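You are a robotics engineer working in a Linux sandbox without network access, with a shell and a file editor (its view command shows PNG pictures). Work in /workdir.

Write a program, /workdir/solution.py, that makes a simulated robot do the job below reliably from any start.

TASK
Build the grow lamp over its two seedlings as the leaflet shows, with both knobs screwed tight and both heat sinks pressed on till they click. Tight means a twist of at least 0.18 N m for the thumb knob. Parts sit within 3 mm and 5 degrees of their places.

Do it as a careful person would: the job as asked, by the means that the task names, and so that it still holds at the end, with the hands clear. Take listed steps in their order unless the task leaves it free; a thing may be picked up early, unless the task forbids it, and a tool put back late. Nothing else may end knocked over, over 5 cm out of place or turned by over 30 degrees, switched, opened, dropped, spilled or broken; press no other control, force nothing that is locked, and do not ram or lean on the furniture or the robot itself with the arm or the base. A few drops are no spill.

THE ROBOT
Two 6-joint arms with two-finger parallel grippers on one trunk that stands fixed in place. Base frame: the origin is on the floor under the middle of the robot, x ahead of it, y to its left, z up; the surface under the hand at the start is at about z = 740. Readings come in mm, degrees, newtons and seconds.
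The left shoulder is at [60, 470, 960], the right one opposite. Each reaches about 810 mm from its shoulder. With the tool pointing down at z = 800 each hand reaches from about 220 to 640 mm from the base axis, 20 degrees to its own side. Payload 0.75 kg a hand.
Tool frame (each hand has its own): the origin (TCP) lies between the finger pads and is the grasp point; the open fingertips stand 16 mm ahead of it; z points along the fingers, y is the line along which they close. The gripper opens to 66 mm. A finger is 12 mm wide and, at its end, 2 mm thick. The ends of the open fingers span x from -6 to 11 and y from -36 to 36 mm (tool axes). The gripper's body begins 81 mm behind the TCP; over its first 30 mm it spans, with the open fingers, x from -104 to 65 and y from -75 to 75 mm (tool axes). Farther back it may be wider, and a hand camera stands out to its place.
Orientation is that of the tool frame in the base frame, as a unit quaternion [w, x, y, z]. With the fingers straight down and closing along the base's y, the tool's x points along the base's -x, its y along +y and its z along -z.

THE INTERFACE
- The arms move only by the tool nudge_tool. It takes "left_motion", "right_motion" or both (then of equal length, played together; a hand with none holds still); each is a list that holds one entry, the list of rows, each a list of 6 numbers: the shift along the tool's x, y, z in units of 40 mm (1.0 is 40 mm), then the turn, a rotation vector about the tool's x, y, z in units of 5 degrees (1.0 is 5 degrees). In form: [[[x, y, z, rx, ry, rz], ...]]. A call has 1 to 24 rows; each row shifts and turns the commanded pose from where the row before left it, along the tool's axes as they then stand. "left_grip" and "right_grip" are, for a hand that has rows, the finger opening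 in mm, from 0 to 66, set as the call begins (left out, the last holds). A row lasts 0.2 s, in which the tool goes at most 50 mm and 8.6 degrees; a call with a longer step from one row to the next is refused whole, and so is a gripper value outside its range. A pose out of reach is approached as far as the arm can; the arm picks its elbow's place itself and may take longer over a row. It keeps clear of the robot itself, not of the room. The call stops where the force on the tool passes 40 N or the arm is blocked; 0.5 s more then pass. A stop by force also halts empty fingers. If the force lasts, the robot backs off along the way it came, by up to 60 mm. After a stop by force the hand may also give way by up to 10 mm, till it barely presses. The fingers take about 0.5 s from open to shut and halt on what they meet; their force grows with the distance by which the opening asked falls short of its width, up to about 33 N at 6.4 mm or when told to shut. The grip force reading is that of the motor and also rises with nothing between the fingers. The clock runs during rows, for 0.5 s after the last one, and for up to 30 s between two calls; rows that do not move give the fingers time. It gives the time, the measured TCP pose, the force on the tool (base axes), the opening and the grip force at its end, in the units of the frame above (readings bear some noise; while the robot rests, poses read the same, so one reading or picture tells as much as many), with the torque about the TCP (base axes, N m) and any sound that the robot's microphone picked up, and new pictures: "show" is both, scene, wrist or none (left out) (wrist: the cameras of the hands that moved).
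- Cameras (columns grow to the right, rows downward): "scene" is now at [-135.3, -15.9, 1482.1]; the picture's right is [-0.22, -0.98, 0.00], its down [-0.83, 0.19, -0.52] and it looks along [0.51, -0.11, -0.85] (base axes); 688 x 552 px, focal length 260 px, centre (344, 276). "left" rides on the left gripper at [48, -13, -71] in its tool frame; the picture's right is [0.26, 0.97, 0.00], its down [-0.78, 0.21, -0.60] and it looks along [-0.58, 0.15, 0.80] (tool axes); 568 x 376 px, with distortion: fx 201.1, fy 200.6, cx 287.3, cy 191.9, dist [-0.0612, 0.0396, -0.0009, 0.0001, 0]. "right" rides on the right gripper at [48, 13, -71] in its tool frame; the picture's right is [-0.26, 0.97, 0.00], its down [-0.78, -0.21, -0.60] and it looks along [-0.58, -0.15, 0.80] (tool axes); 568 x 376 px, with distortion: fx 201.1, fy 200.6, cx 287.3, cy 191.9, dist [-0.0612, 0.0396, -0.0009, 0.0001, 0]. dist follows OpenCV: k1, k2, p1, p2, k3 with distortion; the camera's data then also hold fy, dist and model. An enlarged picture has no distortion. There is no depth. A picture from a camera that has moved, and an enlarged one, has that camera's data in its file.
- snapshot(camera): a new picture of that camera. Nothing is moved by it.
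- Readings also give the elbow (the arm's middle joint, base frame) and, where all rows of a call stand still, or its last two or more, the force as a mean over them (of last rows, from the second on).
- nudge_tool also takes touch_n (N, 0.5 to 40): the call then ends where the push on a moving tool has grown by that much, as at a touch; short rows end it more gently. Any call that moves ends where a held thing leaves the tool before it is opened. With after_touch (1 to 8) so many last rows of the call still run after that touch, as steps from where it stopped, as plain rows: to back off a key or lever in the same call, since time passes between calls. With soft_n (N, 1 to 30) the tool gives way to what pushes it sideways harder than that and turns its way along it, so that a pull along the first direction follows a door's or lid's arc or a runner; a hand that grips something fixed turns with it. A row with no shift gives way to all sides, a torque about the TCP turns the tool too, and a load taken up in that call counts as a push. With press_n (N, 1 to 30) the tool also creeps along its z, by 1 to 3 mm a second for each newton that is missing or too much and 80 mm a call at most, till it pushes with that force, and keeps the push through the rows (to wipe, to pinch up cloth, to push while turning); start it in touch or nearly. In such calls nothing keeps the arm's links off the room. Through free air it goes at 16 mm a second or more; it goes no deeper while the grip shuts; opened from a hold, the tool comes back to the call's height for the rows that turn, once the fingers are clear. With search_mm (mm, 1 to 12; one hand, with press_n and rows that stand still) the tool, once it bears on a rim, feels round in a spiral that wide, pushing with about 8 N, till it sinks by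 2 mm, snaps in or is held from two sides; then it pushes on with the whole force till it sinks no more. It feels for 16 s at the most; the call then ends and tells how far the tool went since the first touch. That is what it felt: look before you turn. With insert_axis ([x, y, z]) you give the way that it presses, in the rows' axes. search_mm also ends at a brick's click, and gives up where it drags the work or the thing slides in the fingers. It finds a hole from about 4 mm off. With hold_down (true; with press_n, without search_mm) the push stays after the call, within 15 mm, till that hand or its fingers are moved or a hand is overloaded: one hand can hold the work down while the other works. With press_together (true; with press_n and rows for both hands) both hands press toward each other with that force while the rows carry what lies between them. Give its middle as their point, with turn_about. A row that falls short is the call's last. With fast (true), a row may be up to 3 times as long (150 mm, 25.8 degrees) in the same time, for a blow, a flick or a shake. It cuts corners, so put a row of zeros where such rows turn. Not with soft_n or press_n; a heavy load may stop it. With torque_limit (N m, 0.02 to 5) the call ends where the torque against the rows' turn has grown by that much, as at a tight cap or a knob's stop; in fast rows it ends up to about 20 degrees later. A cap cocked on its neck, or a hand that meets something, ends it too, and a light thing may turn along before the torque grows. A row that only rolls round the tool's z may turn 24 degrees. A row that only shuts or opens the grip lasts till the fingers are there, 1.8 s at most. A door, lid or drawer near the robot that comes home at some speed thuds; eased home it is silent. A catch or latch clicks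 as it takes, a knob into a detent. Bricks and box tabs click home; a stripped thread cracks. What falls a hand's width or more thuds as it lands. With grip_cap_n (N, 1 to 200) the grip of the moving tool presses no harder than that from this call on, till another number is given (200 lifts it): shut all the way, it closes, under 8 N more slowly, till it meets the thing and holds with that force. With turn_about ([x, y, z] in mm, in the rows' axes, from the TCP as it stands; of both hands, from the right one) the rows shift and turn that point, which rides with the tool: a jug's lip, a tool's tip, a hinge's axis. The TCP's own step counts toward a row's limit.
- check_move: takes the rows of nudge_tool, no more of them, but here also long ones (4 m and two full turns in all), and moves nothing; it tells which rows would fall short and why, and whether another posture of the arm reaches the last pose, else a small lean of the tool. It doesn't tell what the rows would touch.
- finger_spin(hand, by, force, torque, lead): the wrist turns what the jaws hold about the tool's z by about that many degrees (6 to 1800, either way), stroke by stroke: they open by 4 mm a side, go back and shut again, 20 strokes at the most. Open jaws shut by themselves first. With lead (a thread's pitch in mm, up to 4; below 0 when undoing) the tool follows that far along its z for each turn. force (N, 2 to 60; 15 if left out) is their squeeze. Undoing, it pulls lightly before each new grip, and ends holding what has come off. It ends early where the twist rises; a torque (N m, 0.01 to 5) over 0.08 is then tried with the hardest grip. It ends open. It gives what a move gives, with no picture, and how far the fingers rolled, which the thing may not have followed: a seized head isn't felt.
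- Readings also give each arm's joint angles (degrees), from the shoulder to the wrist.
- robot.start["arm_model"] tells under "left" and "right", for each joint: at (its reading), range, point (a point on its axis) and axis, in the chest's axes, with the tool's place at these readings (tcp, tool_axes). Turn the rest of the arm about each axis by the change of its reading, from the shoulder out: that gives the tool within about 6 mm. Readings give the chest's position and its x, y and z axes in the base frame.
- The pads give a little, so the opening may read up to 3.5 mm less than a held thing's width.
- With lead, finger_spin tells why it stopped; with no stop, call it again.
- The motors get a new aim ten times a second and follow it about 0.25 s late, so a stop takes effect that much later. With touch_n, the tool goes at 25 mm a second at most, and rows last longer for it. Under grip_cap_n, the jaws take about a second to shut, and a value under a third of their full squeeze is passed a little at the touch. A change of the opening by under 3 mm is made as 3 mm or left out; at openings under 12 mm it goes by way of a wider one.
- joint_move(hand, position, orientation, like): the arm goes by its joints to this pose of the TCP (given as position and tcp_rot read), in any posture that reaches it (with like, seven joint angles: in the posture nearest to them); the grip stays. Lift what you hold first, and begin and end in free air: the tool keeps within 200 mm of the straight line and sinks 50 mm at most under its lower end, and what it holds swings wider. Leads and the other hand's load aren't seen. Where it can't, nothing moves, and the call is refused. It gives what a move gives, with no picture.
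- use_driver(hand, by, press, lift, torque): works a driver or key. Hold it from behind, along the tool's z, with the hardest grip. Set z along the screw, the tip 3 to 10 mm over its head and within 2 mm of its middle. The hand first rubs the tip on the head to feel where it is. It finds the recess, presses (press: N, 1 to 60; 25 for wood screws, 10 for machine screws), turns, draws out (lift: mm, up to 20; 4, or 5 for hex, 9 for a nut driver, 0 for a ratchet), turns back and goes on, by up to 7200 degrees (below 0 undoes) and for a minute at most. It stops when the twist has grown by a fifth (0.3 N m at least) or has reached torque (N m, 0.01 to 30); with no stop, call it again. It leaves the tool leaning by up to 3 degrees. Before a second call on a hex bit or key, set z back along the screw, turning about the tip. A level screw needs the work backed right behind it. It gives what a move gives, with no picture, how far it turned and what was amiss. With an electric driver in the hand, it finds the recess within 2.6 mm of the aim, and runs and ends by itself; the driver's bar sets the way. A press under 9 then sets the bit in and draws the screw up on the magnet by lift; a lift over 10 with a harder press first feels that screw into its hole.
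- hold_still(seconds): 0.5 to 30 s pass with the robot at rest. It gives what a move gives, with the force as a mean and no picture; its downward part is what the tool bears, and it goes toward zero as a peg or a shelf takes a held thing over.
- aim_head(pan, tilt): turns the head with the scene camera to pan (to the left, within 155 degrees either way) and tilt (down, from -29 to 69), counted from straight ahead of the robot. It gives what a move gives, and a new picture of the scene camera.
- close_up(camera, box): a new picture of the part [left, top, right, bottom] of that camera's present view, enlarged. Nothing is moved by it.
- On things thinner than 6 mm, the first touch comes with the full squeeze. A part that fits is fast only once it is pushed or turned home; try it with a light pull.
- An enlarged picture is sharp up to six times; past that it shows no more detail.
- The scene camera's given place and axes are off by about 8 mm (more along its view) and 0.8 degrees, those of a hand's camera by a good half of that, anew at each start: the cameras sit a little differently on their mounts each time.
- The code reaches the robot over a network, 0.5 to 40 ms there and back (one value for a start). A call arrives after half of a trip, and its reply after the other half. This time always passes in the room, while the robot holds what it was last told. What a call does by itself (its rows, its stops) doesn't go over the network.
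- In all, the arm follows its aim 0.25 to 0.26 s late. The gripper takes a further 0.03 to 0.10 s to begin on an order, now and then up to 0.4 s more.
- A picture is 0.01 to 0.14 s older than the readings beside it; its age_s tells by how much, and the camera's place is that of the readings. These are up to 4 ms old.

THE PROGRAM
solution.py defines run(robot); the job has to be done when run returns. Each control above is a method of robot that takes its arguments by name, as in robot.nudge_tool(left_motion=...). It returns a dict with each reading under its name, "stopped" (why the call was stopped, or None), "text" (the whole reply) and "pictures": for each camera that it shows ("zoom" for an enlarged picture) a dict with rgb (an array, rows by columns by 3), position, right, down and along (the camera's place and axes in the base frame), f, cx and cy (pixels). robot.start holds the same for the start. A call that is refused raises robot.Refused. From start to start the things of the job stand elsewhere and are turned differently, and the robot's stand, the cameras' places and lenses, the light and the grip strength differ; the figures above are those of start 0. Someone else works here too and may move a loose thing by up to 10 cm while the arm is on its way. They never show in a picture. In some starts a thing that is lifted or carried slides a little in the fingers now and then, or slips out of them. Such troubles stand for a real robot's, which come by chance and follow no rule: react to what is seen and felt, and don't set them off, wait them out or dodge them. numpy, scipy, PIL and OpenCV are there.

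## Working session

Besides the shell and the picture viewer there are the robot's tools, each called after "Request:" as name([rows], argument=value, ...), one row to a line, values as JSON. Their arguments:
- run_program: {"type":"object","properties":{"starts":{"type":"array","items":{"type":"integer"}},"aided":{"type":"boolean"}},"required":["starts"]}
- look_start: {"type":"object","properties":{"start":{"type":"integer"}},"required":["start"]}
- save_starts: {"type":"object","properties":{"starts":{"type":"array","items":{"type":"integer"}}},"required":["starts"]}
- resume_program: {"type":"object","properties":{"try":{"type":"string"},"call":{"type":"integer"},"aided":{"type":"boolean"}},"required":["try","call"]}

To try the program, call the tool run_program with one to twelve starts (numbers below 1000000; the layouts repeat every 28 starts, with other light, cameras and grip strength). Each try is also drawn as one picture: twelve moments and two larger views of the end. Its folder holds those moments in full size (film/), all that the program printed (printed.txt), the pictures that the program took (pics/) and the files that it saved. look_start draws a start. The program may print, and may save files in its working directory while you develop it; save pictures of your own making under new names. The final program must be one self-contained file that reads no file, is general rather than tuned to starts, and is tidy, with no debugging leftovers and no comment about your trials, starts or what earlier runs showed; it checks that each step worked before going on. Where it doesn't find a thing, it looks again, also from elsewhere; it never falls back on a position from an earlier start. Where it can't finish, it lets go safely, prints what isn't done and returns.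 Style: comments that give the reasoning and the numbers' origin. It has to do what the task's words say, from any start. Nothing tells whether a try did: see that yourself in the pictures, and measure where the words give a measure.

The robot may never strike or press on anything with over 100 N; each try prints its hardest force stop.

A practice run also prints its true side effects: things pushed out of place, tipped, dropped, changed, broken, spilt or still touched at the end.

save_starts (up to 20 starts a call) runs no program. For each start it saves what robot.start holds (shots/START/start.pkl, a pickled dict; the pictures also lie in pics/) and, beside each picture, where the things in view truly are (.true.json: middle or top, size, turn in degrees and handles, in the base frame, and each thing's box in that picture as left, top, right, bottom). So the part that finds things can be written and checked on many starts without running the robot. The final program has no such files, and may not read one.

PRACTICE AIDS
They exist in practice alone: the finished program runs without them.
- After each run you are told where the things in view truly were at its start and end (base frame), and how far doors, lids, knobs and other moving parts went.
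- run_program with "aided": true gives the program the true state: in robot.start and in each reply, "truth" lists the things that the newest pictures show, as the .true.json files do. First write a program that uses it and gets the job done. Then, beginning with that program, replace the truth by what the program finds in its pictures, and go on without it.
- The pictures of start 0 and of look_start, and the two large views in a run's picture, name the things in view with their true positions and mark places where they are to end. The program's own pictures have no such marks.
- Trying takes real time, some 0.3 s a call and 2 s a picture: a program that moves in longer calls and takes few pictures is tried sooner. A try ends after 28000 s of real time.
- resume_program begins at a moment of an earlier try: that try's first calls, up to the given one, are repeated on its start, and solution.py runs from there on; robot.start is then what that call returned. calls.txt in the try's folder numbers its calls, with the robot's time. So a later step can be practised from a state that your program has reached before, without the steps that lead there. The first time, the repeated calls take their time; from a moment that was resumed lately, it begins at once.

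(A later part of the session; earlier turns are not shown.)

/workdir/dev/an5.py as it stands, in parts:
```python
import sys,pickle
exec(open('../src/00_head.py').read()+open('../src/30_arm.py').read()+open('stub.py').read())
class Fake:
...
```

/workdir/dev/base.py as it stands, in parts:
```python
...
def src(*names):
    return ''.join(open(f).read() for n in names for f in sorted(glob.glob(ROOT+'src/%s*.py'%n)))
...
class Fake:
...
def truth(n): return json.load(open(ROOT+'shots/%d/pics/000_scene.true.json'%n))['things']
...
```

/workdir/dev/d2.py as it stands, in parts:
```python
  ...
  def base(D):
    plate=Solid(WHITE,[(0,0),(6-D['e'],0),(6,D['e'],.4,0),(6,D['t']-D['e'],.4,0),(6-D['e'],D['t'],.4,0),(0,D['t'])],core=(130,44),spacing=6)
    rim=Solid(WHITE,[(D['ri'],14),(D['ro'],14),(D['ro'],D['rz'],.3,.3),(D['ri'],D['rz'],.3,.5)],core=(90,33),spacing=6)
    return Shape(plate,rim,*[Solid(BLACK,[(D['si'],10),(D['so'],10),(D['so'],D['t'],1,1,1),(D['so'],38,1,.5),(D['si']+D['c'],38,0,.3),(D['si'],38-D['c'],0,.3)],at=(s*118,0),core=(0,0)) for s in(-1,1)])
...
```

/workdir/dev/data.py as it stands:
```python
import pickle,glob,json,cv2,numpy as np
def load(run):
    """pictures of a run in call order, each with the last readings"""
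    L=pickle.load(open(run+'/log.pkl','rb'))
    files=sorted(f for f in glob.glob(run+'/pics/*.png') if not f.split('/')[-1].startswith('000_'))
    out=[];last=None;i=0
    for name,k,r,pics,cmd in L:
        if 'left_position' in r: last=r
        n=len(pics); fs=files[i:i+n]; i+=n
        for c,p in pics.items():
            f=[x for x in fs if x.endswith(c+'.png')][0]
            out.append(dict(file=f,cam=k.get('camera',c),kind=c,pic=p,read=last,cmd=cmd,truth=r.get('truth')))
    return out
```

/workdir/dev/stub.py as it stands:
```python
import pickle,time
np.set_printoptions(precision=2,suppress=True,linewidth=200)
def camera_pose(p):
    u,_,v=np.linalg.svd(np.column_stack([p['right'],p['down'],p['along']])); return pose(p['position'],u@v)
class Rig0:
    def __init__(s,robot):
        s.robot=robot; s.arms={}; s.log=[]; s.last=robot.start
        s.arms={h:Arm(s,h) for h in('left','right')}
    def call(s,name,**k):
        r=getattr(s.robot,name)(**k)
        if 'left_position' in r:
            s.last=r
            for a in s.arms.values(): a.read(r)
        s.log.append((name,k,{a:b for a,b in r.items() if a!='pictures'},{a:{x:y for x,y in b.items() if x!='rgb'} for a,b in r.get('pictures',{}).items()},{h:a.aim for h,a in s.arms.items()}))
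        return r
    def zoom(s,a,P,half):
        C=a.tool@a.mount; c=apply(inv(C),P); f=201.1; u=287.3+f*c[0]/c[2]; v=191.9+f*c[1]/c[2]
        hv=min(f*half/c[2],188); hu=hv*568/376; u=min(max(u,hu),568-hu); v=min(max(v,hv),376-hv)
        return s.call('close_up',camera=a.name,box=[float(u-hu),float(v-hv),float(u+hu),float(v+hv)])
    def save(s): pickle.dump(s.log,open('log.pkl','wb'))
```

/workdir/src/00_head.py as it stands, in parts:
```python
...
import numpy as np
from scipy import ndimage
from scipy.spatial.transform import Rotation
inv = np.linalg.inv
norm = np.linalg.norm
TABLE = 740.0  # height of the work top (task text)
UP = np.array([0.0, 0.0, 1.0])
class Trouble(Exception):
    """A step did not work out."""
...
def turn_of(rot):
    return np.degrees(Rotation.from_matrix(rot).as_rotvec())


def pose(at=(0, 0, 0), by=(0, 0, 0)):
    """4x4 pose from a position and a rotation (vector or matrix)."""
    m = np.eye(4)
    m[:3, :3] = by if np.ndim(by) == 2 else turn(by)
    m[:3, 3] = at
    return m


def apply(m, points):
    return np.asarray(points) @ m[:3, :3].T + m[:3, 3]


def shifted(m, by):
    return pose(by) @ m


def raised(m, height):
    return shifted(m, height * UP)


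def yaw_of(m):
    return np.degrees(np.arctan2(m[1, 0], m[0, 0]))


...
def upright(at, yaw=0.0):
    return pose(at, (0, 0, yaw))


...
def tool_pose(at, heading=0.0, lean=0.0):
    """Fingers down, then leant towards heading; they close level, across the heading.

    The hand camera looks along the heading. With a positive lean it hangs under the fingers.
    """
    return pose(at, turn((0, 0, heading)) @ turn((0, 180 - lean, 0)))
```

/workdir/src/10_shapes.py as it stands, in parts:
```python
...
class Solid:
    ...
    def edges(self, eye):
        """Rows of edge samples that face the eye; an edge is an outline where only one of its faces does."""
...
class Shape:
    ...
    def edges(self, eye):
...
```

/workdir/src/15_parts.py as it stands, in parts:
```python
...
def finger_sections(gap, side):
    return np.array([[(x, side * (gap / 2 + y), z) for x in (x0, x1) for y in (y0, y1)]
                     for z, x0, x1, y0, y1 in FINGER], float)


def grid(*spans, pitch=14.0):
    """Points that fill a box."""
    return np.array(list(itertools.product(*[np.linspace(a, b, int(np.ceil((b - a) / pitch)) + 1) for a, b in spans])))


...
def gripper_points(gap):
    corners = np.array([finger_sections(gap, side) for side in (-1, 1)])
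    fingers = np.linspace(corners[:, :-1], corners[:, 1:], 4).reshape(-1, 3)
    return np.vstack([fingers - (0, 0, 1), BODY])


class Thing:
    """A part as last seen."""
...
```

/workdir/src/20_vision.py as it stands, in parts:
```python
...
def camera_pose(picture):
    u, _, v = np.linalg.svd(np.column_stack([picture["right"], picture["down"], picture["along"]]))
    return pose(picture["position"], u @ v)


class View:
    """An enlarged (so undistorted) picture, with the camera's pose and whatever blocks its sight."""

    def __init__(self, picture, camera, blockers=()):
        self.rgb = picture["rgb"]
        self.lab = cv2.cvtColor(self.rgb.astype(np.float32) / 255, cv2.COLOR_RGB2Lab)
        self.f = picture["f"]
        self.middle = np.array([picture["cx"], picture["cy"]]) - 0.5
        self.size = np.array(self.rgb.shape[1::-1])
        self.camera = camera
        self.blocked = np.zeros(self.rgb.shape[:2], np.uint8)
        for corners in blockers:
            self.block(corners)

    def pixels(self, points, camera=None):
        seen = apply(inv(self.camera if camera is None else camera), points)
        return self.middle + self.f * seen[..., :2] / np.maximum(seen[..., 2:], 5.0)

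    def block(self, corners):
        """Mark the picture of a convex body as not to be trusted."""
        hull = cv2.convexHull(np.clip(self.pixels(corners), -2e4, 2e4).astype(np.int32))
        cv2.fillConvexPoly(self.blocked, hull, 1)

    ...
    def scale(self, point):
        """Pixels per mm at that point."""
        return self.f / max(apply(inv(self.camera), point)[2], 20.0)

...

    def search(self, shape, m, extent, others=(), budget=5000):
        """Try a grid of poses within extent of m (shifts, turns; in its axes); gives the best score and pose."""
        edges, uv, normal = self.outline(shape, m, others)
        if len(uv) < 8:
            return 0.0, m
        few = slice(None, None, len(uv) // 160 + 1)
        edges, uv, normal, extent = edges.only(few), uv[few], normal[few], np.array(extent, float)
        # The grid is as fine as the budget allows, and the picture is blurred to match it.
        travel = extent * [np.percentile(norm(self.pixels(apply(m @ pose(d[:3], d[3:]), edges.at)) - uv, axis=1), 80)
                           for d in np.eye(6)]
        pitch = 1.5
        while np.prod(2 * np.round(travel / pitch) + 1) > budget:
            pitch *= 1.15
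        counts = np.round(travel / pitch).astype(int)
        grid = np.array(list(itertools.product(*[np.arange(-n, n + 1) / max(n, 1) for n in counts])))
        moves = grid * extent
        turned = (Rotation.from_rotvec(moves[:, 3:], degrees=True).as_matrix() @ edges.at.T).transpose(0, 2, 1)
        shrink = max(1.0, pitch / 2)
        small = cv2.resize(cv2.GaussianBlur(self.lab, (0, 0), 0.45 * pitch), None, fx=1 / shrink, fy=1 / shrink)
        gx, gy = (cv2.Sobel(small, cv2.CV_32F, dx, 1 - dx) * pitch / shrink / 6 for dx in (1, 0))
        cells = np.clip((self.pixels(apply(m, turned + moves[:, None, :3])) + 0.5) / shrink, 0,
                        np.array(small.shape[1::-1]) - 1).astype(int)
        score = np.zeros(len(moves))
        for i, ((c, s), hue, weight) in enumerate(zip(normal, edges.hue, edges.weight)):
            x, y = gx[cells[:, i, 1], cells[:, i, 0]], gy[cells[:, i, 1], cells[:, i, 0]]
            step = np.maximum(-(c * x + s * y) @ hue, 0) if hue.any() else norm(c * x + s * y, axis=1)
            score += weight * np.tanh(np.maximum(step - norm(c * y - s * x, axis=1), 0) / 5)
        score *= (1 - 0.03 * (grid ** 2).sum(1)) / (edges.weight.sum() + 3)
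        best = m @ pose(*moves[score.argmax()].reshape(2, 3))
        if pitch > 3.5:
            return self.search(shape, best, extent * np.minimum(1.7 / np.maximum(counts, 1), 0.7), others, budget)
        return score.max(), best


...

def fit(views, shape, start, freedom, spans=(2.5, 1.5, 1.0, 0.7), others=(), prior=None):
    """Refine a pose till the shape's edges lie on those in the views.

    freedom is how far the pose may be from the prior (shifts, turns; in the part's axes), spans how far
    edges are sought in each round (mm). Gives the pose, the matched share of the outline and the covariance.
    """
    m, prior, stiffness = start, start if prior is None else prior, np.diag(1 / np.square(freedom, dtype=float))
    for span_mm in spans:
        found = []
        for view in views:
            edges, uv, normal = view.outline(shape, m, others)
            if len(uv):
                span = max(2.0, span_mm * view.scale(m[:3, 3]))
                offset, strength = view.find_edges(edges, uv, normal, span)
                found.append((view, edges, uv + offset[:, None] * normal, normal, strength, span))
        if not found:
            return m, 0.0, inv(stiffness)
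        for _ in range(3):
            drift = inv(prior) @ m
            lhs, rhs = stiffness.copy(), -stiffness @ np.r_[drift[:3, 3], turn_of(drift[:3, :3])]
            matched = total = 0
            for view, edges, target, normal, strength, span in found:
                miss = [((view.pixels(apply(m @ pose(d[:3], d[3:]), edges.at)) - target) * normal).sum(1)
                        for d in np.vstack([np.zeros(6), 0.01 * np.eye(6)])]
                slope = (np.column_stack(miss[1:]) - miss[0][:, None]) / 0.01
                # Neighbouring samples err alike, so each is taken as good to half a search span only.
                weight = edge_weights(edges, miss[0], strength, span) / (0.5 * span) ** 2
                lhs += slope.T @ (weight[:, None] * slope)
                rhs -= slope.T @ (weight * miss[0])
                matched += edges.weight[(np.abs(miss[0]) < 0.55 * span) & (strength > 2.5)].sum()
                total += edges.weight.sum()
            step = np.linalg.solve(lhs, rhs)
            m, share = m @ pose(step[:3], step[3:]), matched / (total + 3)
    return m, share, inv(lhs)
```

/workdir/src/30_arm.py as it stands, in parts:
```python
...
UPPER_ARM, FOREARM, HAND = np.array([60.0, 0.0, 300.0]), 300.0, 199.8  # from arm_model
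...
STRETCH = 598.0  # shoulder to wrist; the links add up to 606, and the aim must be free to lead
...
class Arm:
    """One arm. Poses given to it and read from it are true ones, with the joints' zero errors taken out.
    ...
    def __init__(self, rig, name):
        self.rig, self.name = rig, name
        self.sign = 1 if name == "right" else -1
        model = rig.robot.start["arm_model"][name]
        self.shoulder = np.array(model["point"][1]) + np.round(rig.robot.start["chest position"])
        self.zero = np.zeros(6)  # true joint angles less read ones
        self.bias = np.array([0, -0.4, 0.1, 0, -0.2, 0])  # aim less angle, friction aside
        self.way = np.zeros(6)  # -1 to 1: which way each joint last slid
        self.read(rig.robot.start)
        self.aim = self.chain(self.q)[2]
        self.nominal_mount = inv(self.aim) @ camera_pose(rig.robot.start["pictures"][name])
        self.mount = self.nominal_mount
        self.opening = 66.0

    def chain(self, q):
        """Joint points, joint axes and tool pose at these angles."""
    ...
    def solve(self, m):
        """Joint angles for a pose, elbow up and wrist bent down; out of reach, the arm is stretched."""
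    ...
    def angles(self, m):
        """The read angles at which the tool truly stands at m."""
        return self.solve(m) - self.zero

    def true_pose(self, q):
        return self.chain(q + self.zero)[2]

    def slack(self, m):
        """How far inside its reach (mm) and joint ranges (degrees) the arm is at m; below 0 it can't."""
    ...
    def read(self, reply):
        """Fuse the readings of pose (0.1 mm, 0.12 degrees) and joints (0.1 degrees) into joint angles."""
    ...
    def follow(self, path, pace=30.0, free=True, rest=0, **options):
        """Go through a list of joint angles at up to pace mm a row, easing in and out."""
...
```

View /workdir/pics/a.png

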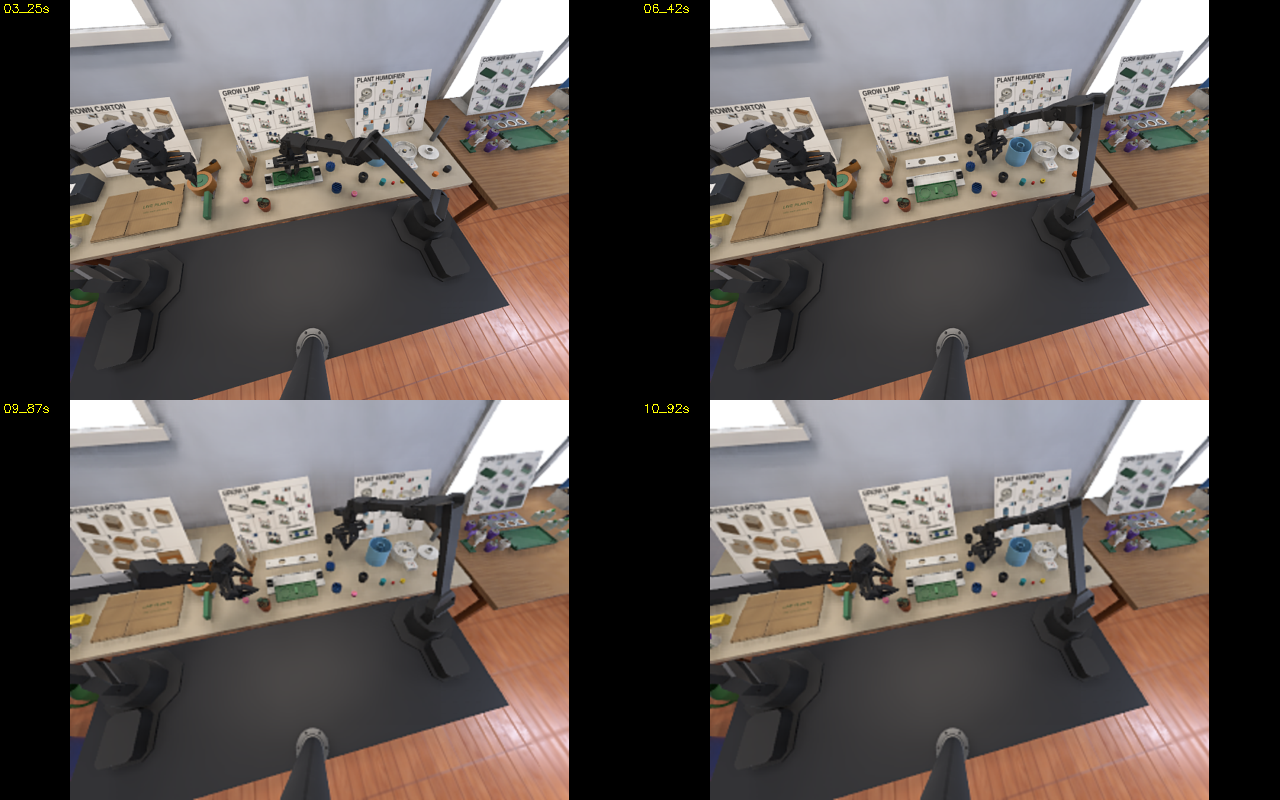

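```bash
cd /workdir && python3 - <<'EOF'
s=open('src/20_vision.py').read()
s=s.replace('''class View:''','''def jogged(m, step, frame):
    """The pose m moved by a step (shifts, turns) given in that frame of the part."""
    return m @ frame @ pose(step[:3], step[3:]) @ inv(frame)


class View:''')
s=s.replace('''    def search(self, shape, m, extent, others=(), budget=5000):
        """Try a grid of poses within extent of m (shifts, turns; in its axes); gives the best score and pose."""''','''    def search(self, shape, m, extent, others=(), frame=np.eye(4), budget=5000):
        """Try a grid of poses within extent of m (steps as in jogged); gives the best score and pose."""''')
s=s.replace("self.pixels(apply(m @ pose(d[:3], d[3:]), edges.at)) - uv","self.pixels(apply(jogged(m, d, frame), edges.at)) - uv")
s=s.replace("turned = (Rotation.from_rotvec(moves[:, 3:], degrees=True).as_matrix() @ edges.at.T).transpose(0, 2, 1)",
"turned = apply(inv(frame), edges.at) @ Rotation.from_rotvec(-moves[:, 3:], degrees=True).as_matrix()")
s=s.replace("apply(m, turned + moves[:, None, :3])","apply(m @ frame, turned + moves[:, None, :3])")
s=s.replace("best = m @ pose(*moves[score.argmax()].reshape(2, 3))","best = jogged(m, moves[score.argmax()], frame)")
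s=s.replace("0.7), others, budget)","0.7), others, frame)")
s=s.replace("others=(), prior=None):","others=(), prior=None, frame=np.eye(4)):")
s=s.replace("(shifts, turns; in the part's axes)","(steps as in jogged)")
s=s.replace("drift = inv(prior) @ m","drift = inv(prior @ frame) @ m @ frame")
s=s.replace("apply(m @ pose(d[:3], d[3:]), edges.at)) - target","apply(jogged(m, d, frame), edges.at)) - target")
s=s.replace("m, share = m @ pose(step[:3], step[3:]), matched","m, share = jogged(m, step, frame), matched")
s=s.replace('''    def __init__(self, picture, camera, blockers=()):''','''    def __init__(self, picture, camera):''').replace('''        for corners in blockers:
            self.block(corners)
''','')
s+='''

def locate(views, shape, m, extent, freedom, others=(), frame=np.eye(4)):
    """Search the first view within extent of m, then fit in all; gives what fit gives."""
    count = int(np.ceil(extent[5] / 12))  # the outline is worked out anew every 24 degrees
    yaws = (np.arange(count) * 2 + 1 - count) * extent[5] / count if count else [0]
    extent = (*extent[:5], extent[5] / max(count, 1))
    _, start = max((views[0].search(shape, jogged(m, (0, 0, 0, 0, 0, yaw), frame), extent, others, frame)
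                    for yaw in yaws), key=lambda found: found[0])
    # The prior keeps the height and tilt that are expected, at the place and turn that were found.
    drift = inv(m @ frame) @ start @ frame
    prior = jogged(m, (*drift[:2, 3], 0, 0, 0, yaw_of(drift)), frame)
    pixel = 1 / views[0].scale(start[:3, 3])
    return fit(views, shape, start, freedom, np.maximum((1.6, 1.1, 0.7, 0.6), np.array((6, 4, 3, 2.5)) * pixel),
               others, prior, frame)
'''
open('src/20_vision.py','w').write(s)
s=open('src/30_arm.py').read()
s=s.replace("        self.opening = 66.0\n","        self.opening = 66.0\n        self.load, self.hold = None, None  # the thing in the fingers, and its pose in the tool's frame\n")
open('src/30_arm.py','w').write(s)
EOF
cat > src/40_rig.py <<'EOF'


# ---------------------------------------------------------------- what stands on the table

CELL, MAP_CORNER, MAP_SIZE = 2.5, np.array([100.0, -800.0]), np.array([360, 640])
CRUISE = TABLE + 95  # long moves stay above any loose part (the pots are 80 high), wherever it may have got to


def cells_of(points):
    return np.clip((points[..., :2] - MAP_CORNER) / CELL + 0.5, 0, MAP_SIZE - 1).astype(np.int32)


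def disc(radius):
    return cv2.getStructuringElement(cv2.MORPH_ELLIPSE, (2 * int(round(radius)) + 1,) * 2)


class Ground:
    """A height map of the clutter and the given things, widened by a small margin and by a large one."""

    def __init__(self, clutter, things):
        tops = np.full(MAP_SIZE, TABLE, np.float32)
        hulls = [apply(thing.pose, hull) for thing in things for hull in thing.kind.bulk]
        for hull in sorted(hulls, key=lambda hull: hull[:, 2].max()):
            cv2.fillConvexPoly(tops, cv2.convexHull(cells_of(hull)[:, ::-1].copy()), float(hull[:, 2].max()))
        self.tops = np.maximum(tops, clutter)
        self.near, self.wide = (cv2.dilate(self.tops, disc(margin / CELL)) for margin in (2.5, 15))

    def headroom(self, points):
        """The least height of the points above the map, with the small margin and with the large one."""
        x, y = cells_of(points).T
        return (points[:, 2] - self.near[x, y]).min(), (points[:, 2] - self.wide[x, y]).min()


# ---------------------------------------------------------------- the robot as a whole

class Rig:
    """Both arms and the cameras, and what is known of the table."""

    def __init__(self, robot):
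        self.robot, self.arms, self.things = robot, [], []
        self.arms = [Arm(self, name) for name in ("right", "left")]
        self.clutter = np.full(MAP_SIZE, TABLE, np.float32)
        self.heard = ""

    def call(self, name, **arguments):
        reply = getattr(self.robot, name)(**arguments)
        if "left_position" in reply:
            self.heard += reply["text"]
            for arm in self.arms:
                arm.read(reply)
                if arm.load:
                    arm.load.pose = arm.tool @ arm.hold
        return reply

    def all(self, kind):
        return [thing for thing in self.things if thing.kind is kind]

    def ground(self, *without):
        held = [arm.load for arm in self.arms]
        return Ground(self.clutter, [thing for thing in self.things if thing not in without and thing not in held])

    # ------------------------------------------------------------ moving

    def body(self, arm, q, gap, load=True):
        """Points on the hand, its load and the forearm at these joint angles."""
        joints, _, tool = arm.chain(q + arm.zero)
        forearm = np.linspace(joints[3], joints[2], 14)[:, None] + grid((-36, 36), (-36, 36), (-42, -42), pitch=18)
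        points = [apply(tool, gripper_points(gap)), forearm.reshape(-1, 3)]
        if load and arm.load:
            points.append(apply(tool @ arm.hold, arm.load.kind.shape.hull[::3]))
        return np.vstack(points)

    def route(self, arm, goal):
        """Joint angles along a way to the goal: up, across as low as is safe, and down."""
        ground, ends = self.ground(), (arm.tool, goal)

        def aloft(m, height):
            m = raised(m, max(0, height - m[2, 3]))
            x, y, z = m[:3, 3] - HAND * m[:3, 2] - arm.shoulder
            excess = max(0, 1 - np.sqrt(STRETCH ** 2 - z ** 2) / np.hypot(x, y))
            return shifted(m, (-excess * x, -excess * y, 0))

        def headroom(path):
            return np.min([(*ground.headroom(points), points[:, 2].min())
                           for points in (self.body(arm, q, max(arm.gap, arm.opening)) for q in path)], axis=0)

        floor = CRUISE if norm((goal - ends[0])[:2, 3]) > 70 else TABLE
        allowed = min(0, *(headroom([arm.angles(m)])[0] for m in ends)) - 1
        lowest = min(m[2, 3] for m in ends)
        # A way round by the front of the table is taken only if it saves much height.
        for _, height, detour in sorted((height + 90 * detour, height, detour) for detour in (0, 1)
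                                        for height in np.arange(lowest, 1160, 15)):
            up, down = ([arm.angles(aloft(m, z)) for z in np.linspace(m[2, 3], height, 9)] for m in ends)
            marks = [up[-1], down[-1]]
            if detour:
                middle = arm.true_pose(np.mean(marks, axis=0))
                marks.insert(1, arm.angles(aloft(shifted(middle, (250 - middle[0, 3], 0, 0)), height)))
            across = [q for a, b in zip(marks, marks[1:])
                      for q in np.linspace(a, b, int(np.abs((b - a) * (1, 1, 1, .4, .4, .25)).max() / 1.5) + 2)]
            if all(wide > 12 and low > floor for _, wide, low in (headroom([q]) for q in across)) and \
                    headroom(up + down)[0] > allowed and all(arm.slack(arm.true_pose(q)) > -2 for q in marks):
                return up + across + down[::-1]
        raise Trouble(f"the {arm.name} arm finds no free way")

    def travel(self, arm, goal):
        for other in self.arms:
            if other is not arm:
                self.park(other)
        stop = arm.follow(self.route(arm, goal), 35)
        if stop:
            raise Trouble(f"the {arm.name} arm was stopped on its way: {stop}")

    def park(self, arm):
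        """Out of the other arm's way and out of the head camera's sight of the parts."""
        spot = tool_pose((250, -arm.sign * 480, 1030))
        if norm(arm.tool[:3, 3] - spot[:3, 3]) > 30:
            arm.follow(self.route(arm, spot), 40)

    # ------------------------------------------------------------ looking with a hand's camera

    def view(self, arm, points, margin=6.0):
        """An enlarged picture of these points and margin mm round them, with the fingers masked."""
        lens = self.robot.start["pictures"][arm.name]
        size = np.array(lens["rgb"].shape[1::-1])
        seen = apply(inv(arm.tool @ arm.mount), points)
        depth = np.maximum(seen[:, 2:], 20)
        low, high = (np.clip((lens["cx"], lens["cy"]) + lens["f"] * (seen[:, :2] + sign * margin) / depth, 0, size)
                     for sign in (-1, 1))
        low, high = low.min(0), high.max(0)
        half = size / 2 * max(1 / 6, *((high - low) / size))
        middle = np.clip((low + high) / 2, half, size - half)
        picture = self.call("close_up", camera=arm.name, box=[*map(float, middle - half), *map(float, middle + half)])
        picture = picture["pictures"]["zoom"]
        # The joints creep a little after a move, so their angles are taken from the picture's own data.
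        q = arm.solve(camera_pose(picture) @ inv(arm.nominal_mount))
        view = self.masked(View(picture, arm.true_pose(q) @ arm.mount), arm, arm.true_pose(q))
        view.q = q
        return view

    def masked(self, view, arm, tool):
        view.tool = tool
        for side in (-1, 1):
            sections = apply(tool, finger_sections(arm.gap, side))
            for pair in zip(sections, sections[1:]):
                view.block(np.vstack(pair))
        return view

    def others(self, thing):
        """The things that may stand in the way of a look at this one."""
        return [(other.kind.shape, other.pose) for other in self.things
                if other is not thing and norm((other.at - thing.at)[:2]) < 260]

    # ------------------------------------------------------------ calibration

    def vantages(self, arm, target, count):
        """Poses that see the target well, in postures as unlike each other as the room allows."""
        ground, found = self.ground(), []
        towards = np.degrees(np.arctan2(*(target - arm.shoulder)[1::-1]))
        for heading, lean, roll, distance in itertools.product(range(-80, 81, 20), (-10, 5, 20, 35), (-45, 0, 45),
                                                               (150, 210)):
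            m = tool_pose(target, towards + heading, lean) @ pose(by=(0, 0, roll)) @ pose((-10, 0, -distance))
            if arm.slack(m) > 3 and ground.headroom(self.body(arm, arm.angles(m), 66))[1] > 55:
                found.append(arm.angles(m))
        found = np.array(found)
        scaled = found / (found.std(0) + 1)
        chosen = [norm(scaled - scaled.mean(0), axis=1).argmin()]
        while len(chosen) < count:
            chosen.append(norm(scaled[:, None] - scaled[chosen], axis=2).min(1).argmax())
        order = chosen[:1] + sorted(chosen[1:], key=lambda i: found[i, 5])
        return [arm.true_pose(found[i]) for i in order]

    def calibrate(self, base):
        """Find the joints' zero errors and the cameras' true mounts from several looks at the base."""
        sights, first = [], base.pose
        # Expected errors: the joints, the cameras (from the task's text), and the base as the head saw it.
        spread = np.array(([1, 1, 1, 2, 2, 2] + [3, 3, 3, .35, .35, .35]) * 2 + [20, 20, 2])

        def unpack(x):
            for arm, own in zip(self.arms, x[:24].reshape(2, 12)):
                arm.zero, arm.mount = own[:6], pose(own[6:9], own[9:]) @ arm.nominal_mount
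            base.pose = first @ upright((*x[24:26], 0), x[26])

        def misfit(x):
            unpack(x)
            misses = [x / spread]
            for arm, q, seen, whiten in sights:
                drift = inv(arm.true_pose(q) @ arm.mount @ seen) @ base.pose
                misses.append(whiten @ np.r_[drift[:3, 3], turn_of(drift[:3, :3])])
            return np.concatenate(misses)

        x = np.zeros(27)
        for arm in self.arms:
            good = 0
            for m in self.vantages(arm, base.at + 15 * UP, 7):
                self.travel(arm, m)
                doubt = (45, 15, 8)[min(good, 2)]
                view = self.view(arm, apply(base.pose, BASE.shape.hull), doubt)
                _, m = view.search(BASE.shape, base.pose, (doubt, doubt, doubt / 3, 0, 0, doubt / 5), self.others(base))
                m, share, cover = fit([view], BASE.shape, m, (20, 20, 20, 4, 4, 4), (7, 5, 3, 2, 1.3, 1),
                                      self.others(base))
                if share > 0.55:
                    good += 1
                    # The arm model itself is good to about 0.4 mm and 0.15 degrees.
                    whiten = inv(np.linalg.cholesky(cover + np.diag([.16] * 3 + [.02] * 3)))
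                    sights.append((arm, view.q, inv(view.camera) @ m, whiten))
                    x = least_squares(misfit, x, x_scale=spread, loss="soft_l1", f_scale=2.5, max_nfev=12).x
                    unpack(x)
            if good < 3:
                raise Trouble(f"the {arm.name} hand's camera can't make out the base")
        return base.pose @ inv(first)
EOF
sed -i 's/^from scipy import ndimage/from scipy import ndimage\nfrom scipy.optimize import least_squares/' src/00_head.py
cat > dev/d5.py <<'EOF'
exec(open('base.py').read()); exec(src('15','40'))
NAMES={'lamp base':BASE,'pot saucer':SAUCER,'lamp bar':BAR,'square post':POST,'seedling pot':POT,'lamp shade':SHADE,'light module':MODULE,'thumb knob':KNOB,'heat sink':SINK,'post holder':HOLDER}
def world(n):
    g=Rig(Fake(n))
    g.things=[Thing(NAMES[t['name']],upright((*t['centre'][:2],t['foot_top_z'][0]),t['yaw'])) for t in truth(n) if t['name'] in NAMES]
    return g
if __name__=='__main__':
  for n in (0,14,27):
    g=world(n); print(len(g.things),len(BODY))
    for a in g.arms:
        t=time.time(); V=g.vantages(a,g.all(BASE)[0].at+15*UP,7); print(time.time()-t)
        for m in V:
            t=time.time(); p=g.route(a,m); a.q=p[-1]; print(a.q.round(),m[:3,3].round(),len(p),max(a.true_pose(q)[2,3] for q in p).round(),'%.2f'%(time.time()-t))
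EOF
cd dev && python3 d5.py
```

```text
16 371
0.08033990859985352
[ 57.  33.  74. -17.  60.  11.] [400. -39. 898.] 38 1080.0 0.02
[  25.   53.   36.   34.   98. -145.] [ 510. -135.  931.] 46 931.0 0.02
[  28.   18.   97.   39.   52. -126.] [ 434. -154.  931.] 60 940.0 0.02
[ 46.  51.  38.   4.  88. -17.] [454. -44. 905.] 59 931.0 0.02
[ 47.   6. 115.   2.  23.  43.] [ 374. -130.  931.] 71 931.0 0.03
[ 68.  18.  97. -39.  52. 126.] [333. -63. 931.] 33 931.0 0.02
[ 71.  53.  36. -34.  98. 145.] [344.  14. 931.] 60 940.0 0.02
0.04552507400512695
[53. 39. 64.  0. 57.  0.] [420.  -7. 899.] 33 1026.0 0.02
[ 43.  19.  96.  28.  37. -93.] [405.  68. 931.] 41 931.0 0.02
[ 35.  31.  77.  35.  57. -29.] [458.  74. 931.] 32 931.0 0.02
[53. 27. 94.  0. 24. -0.] [398.  22. 884.] 32 931.0 0.02
[ 71.  31.  77. -35.  57.  29.] [332. -21. 931.] 32 931.0 0.02
[ 63.  19.  96. -28.  37.  93.] [353.  28. 931.] 32 931.0 0.02
[ 74.  45.  51. -35.  79. 131.] [330. -47. 931.] 49 932.0 0.02
16 371
0.029314041137695312
[53. 46. 59.  0. 40. -0.] [454.  61. 884.] 36 1013.0 0.02
[  39.   53.   36.   29.   71. -104.] [500.   9. 931.] 37 931.0 0.02
[ 46.  38.  64.  21.  48. -83.] [461.  16. 931.] 38 931.0 0.02
[ 54.  35.  70.  -1.  40. -44.] [426.  36. 931.] 26 931.0 0.01
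[ 60.  50.  52. -20.  48.  36.] [435.  81. 884.] 33 931.0 0.02
[ 61.  38.  64. -21.  48.  83.] [408.  55. 931.] 28 931.0 0.01
[ 68.  53.  36. -29.  71. 104.] [390.  90. 931.] 38 931.0 0.02
0.07575225830078125
[39. 41. 56. -2. 77. 21.] [497. 125. 905.] 38 997.0 0.02
[  24.   42.   48.   20.   91. -139.] [525. 185. 955.] 46 955.0 0.02
[  26.    6.  115.   34.   33. -102.] [434. 218. 931.] 64 955.0 0.03
[37. 16. 91.  0. 53. 44.] [453. 170. 955.] 44 955.0 0.02
[ 58.  36.  78. -39.  65.  52.] [428.  88. 882.] 34 955.0 0.02
[ 50.   6. 115. -34.  33. 102.] [393. 166. 931.] 44 931.0 0.02
[ 62.  47.  48. -34.  94. 149.] [410.  53. 931.] 64 939.0 0.02
15 371
0.05040383338928223
[40. 41. 60. -0. 59.  0.] [523. -81. 899.] 77 1006.0 0.03
[  20.   48.   47.   35.   81. -130.] [ 568. -168.  931.] 41 931.0 0.02
[ 31.  21.  94.  28.  37. -93.] [ 492. -150.  931.] 51 932.0 0.02
[ 22.  33.  74.  35.  58. -28.] [ 542. -168.  931.] 33 931.0 0.02
[ 58.  33.  74. -35.  58.  28.] [440. -47. 931.] 43 931.0 0.02
[ 50.  21.  94. -28.  37.  93.] [ 450. -100.  931.] 33 931.0 0.02
[ 60.  48.  47. -35.  81. 130.] [445. -22. 931.] 51 932.0 0.02
0.024431467056274414
[ 54.  46.  60. -22.  45.  -5.] [480. -24. 882.] 40 1001.0 0.02
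[ 39.  34.  71.  22.  45. -85.] [503.  48. 931.] 33 931.0 0.02
[ 34.  59.  35.  30.  66. -59.] [550.  24. 884.] 43 931.0 0.02
[39. 46. 60. 22. 45.  5.] [530.  22. 882.] 36 884.0 0.02
[46. 31. 77.  1. 37. 44.] [481.  34. 931.] 31 931.0 0.02
[ 59.  59.  35. -30.  66.  59.] [478. -45. 884.] 47 931.0 0.02
[ 61.  47.  48. -31.  66. 108.] [442. -34. 931.] 28 931.0 0.02
```

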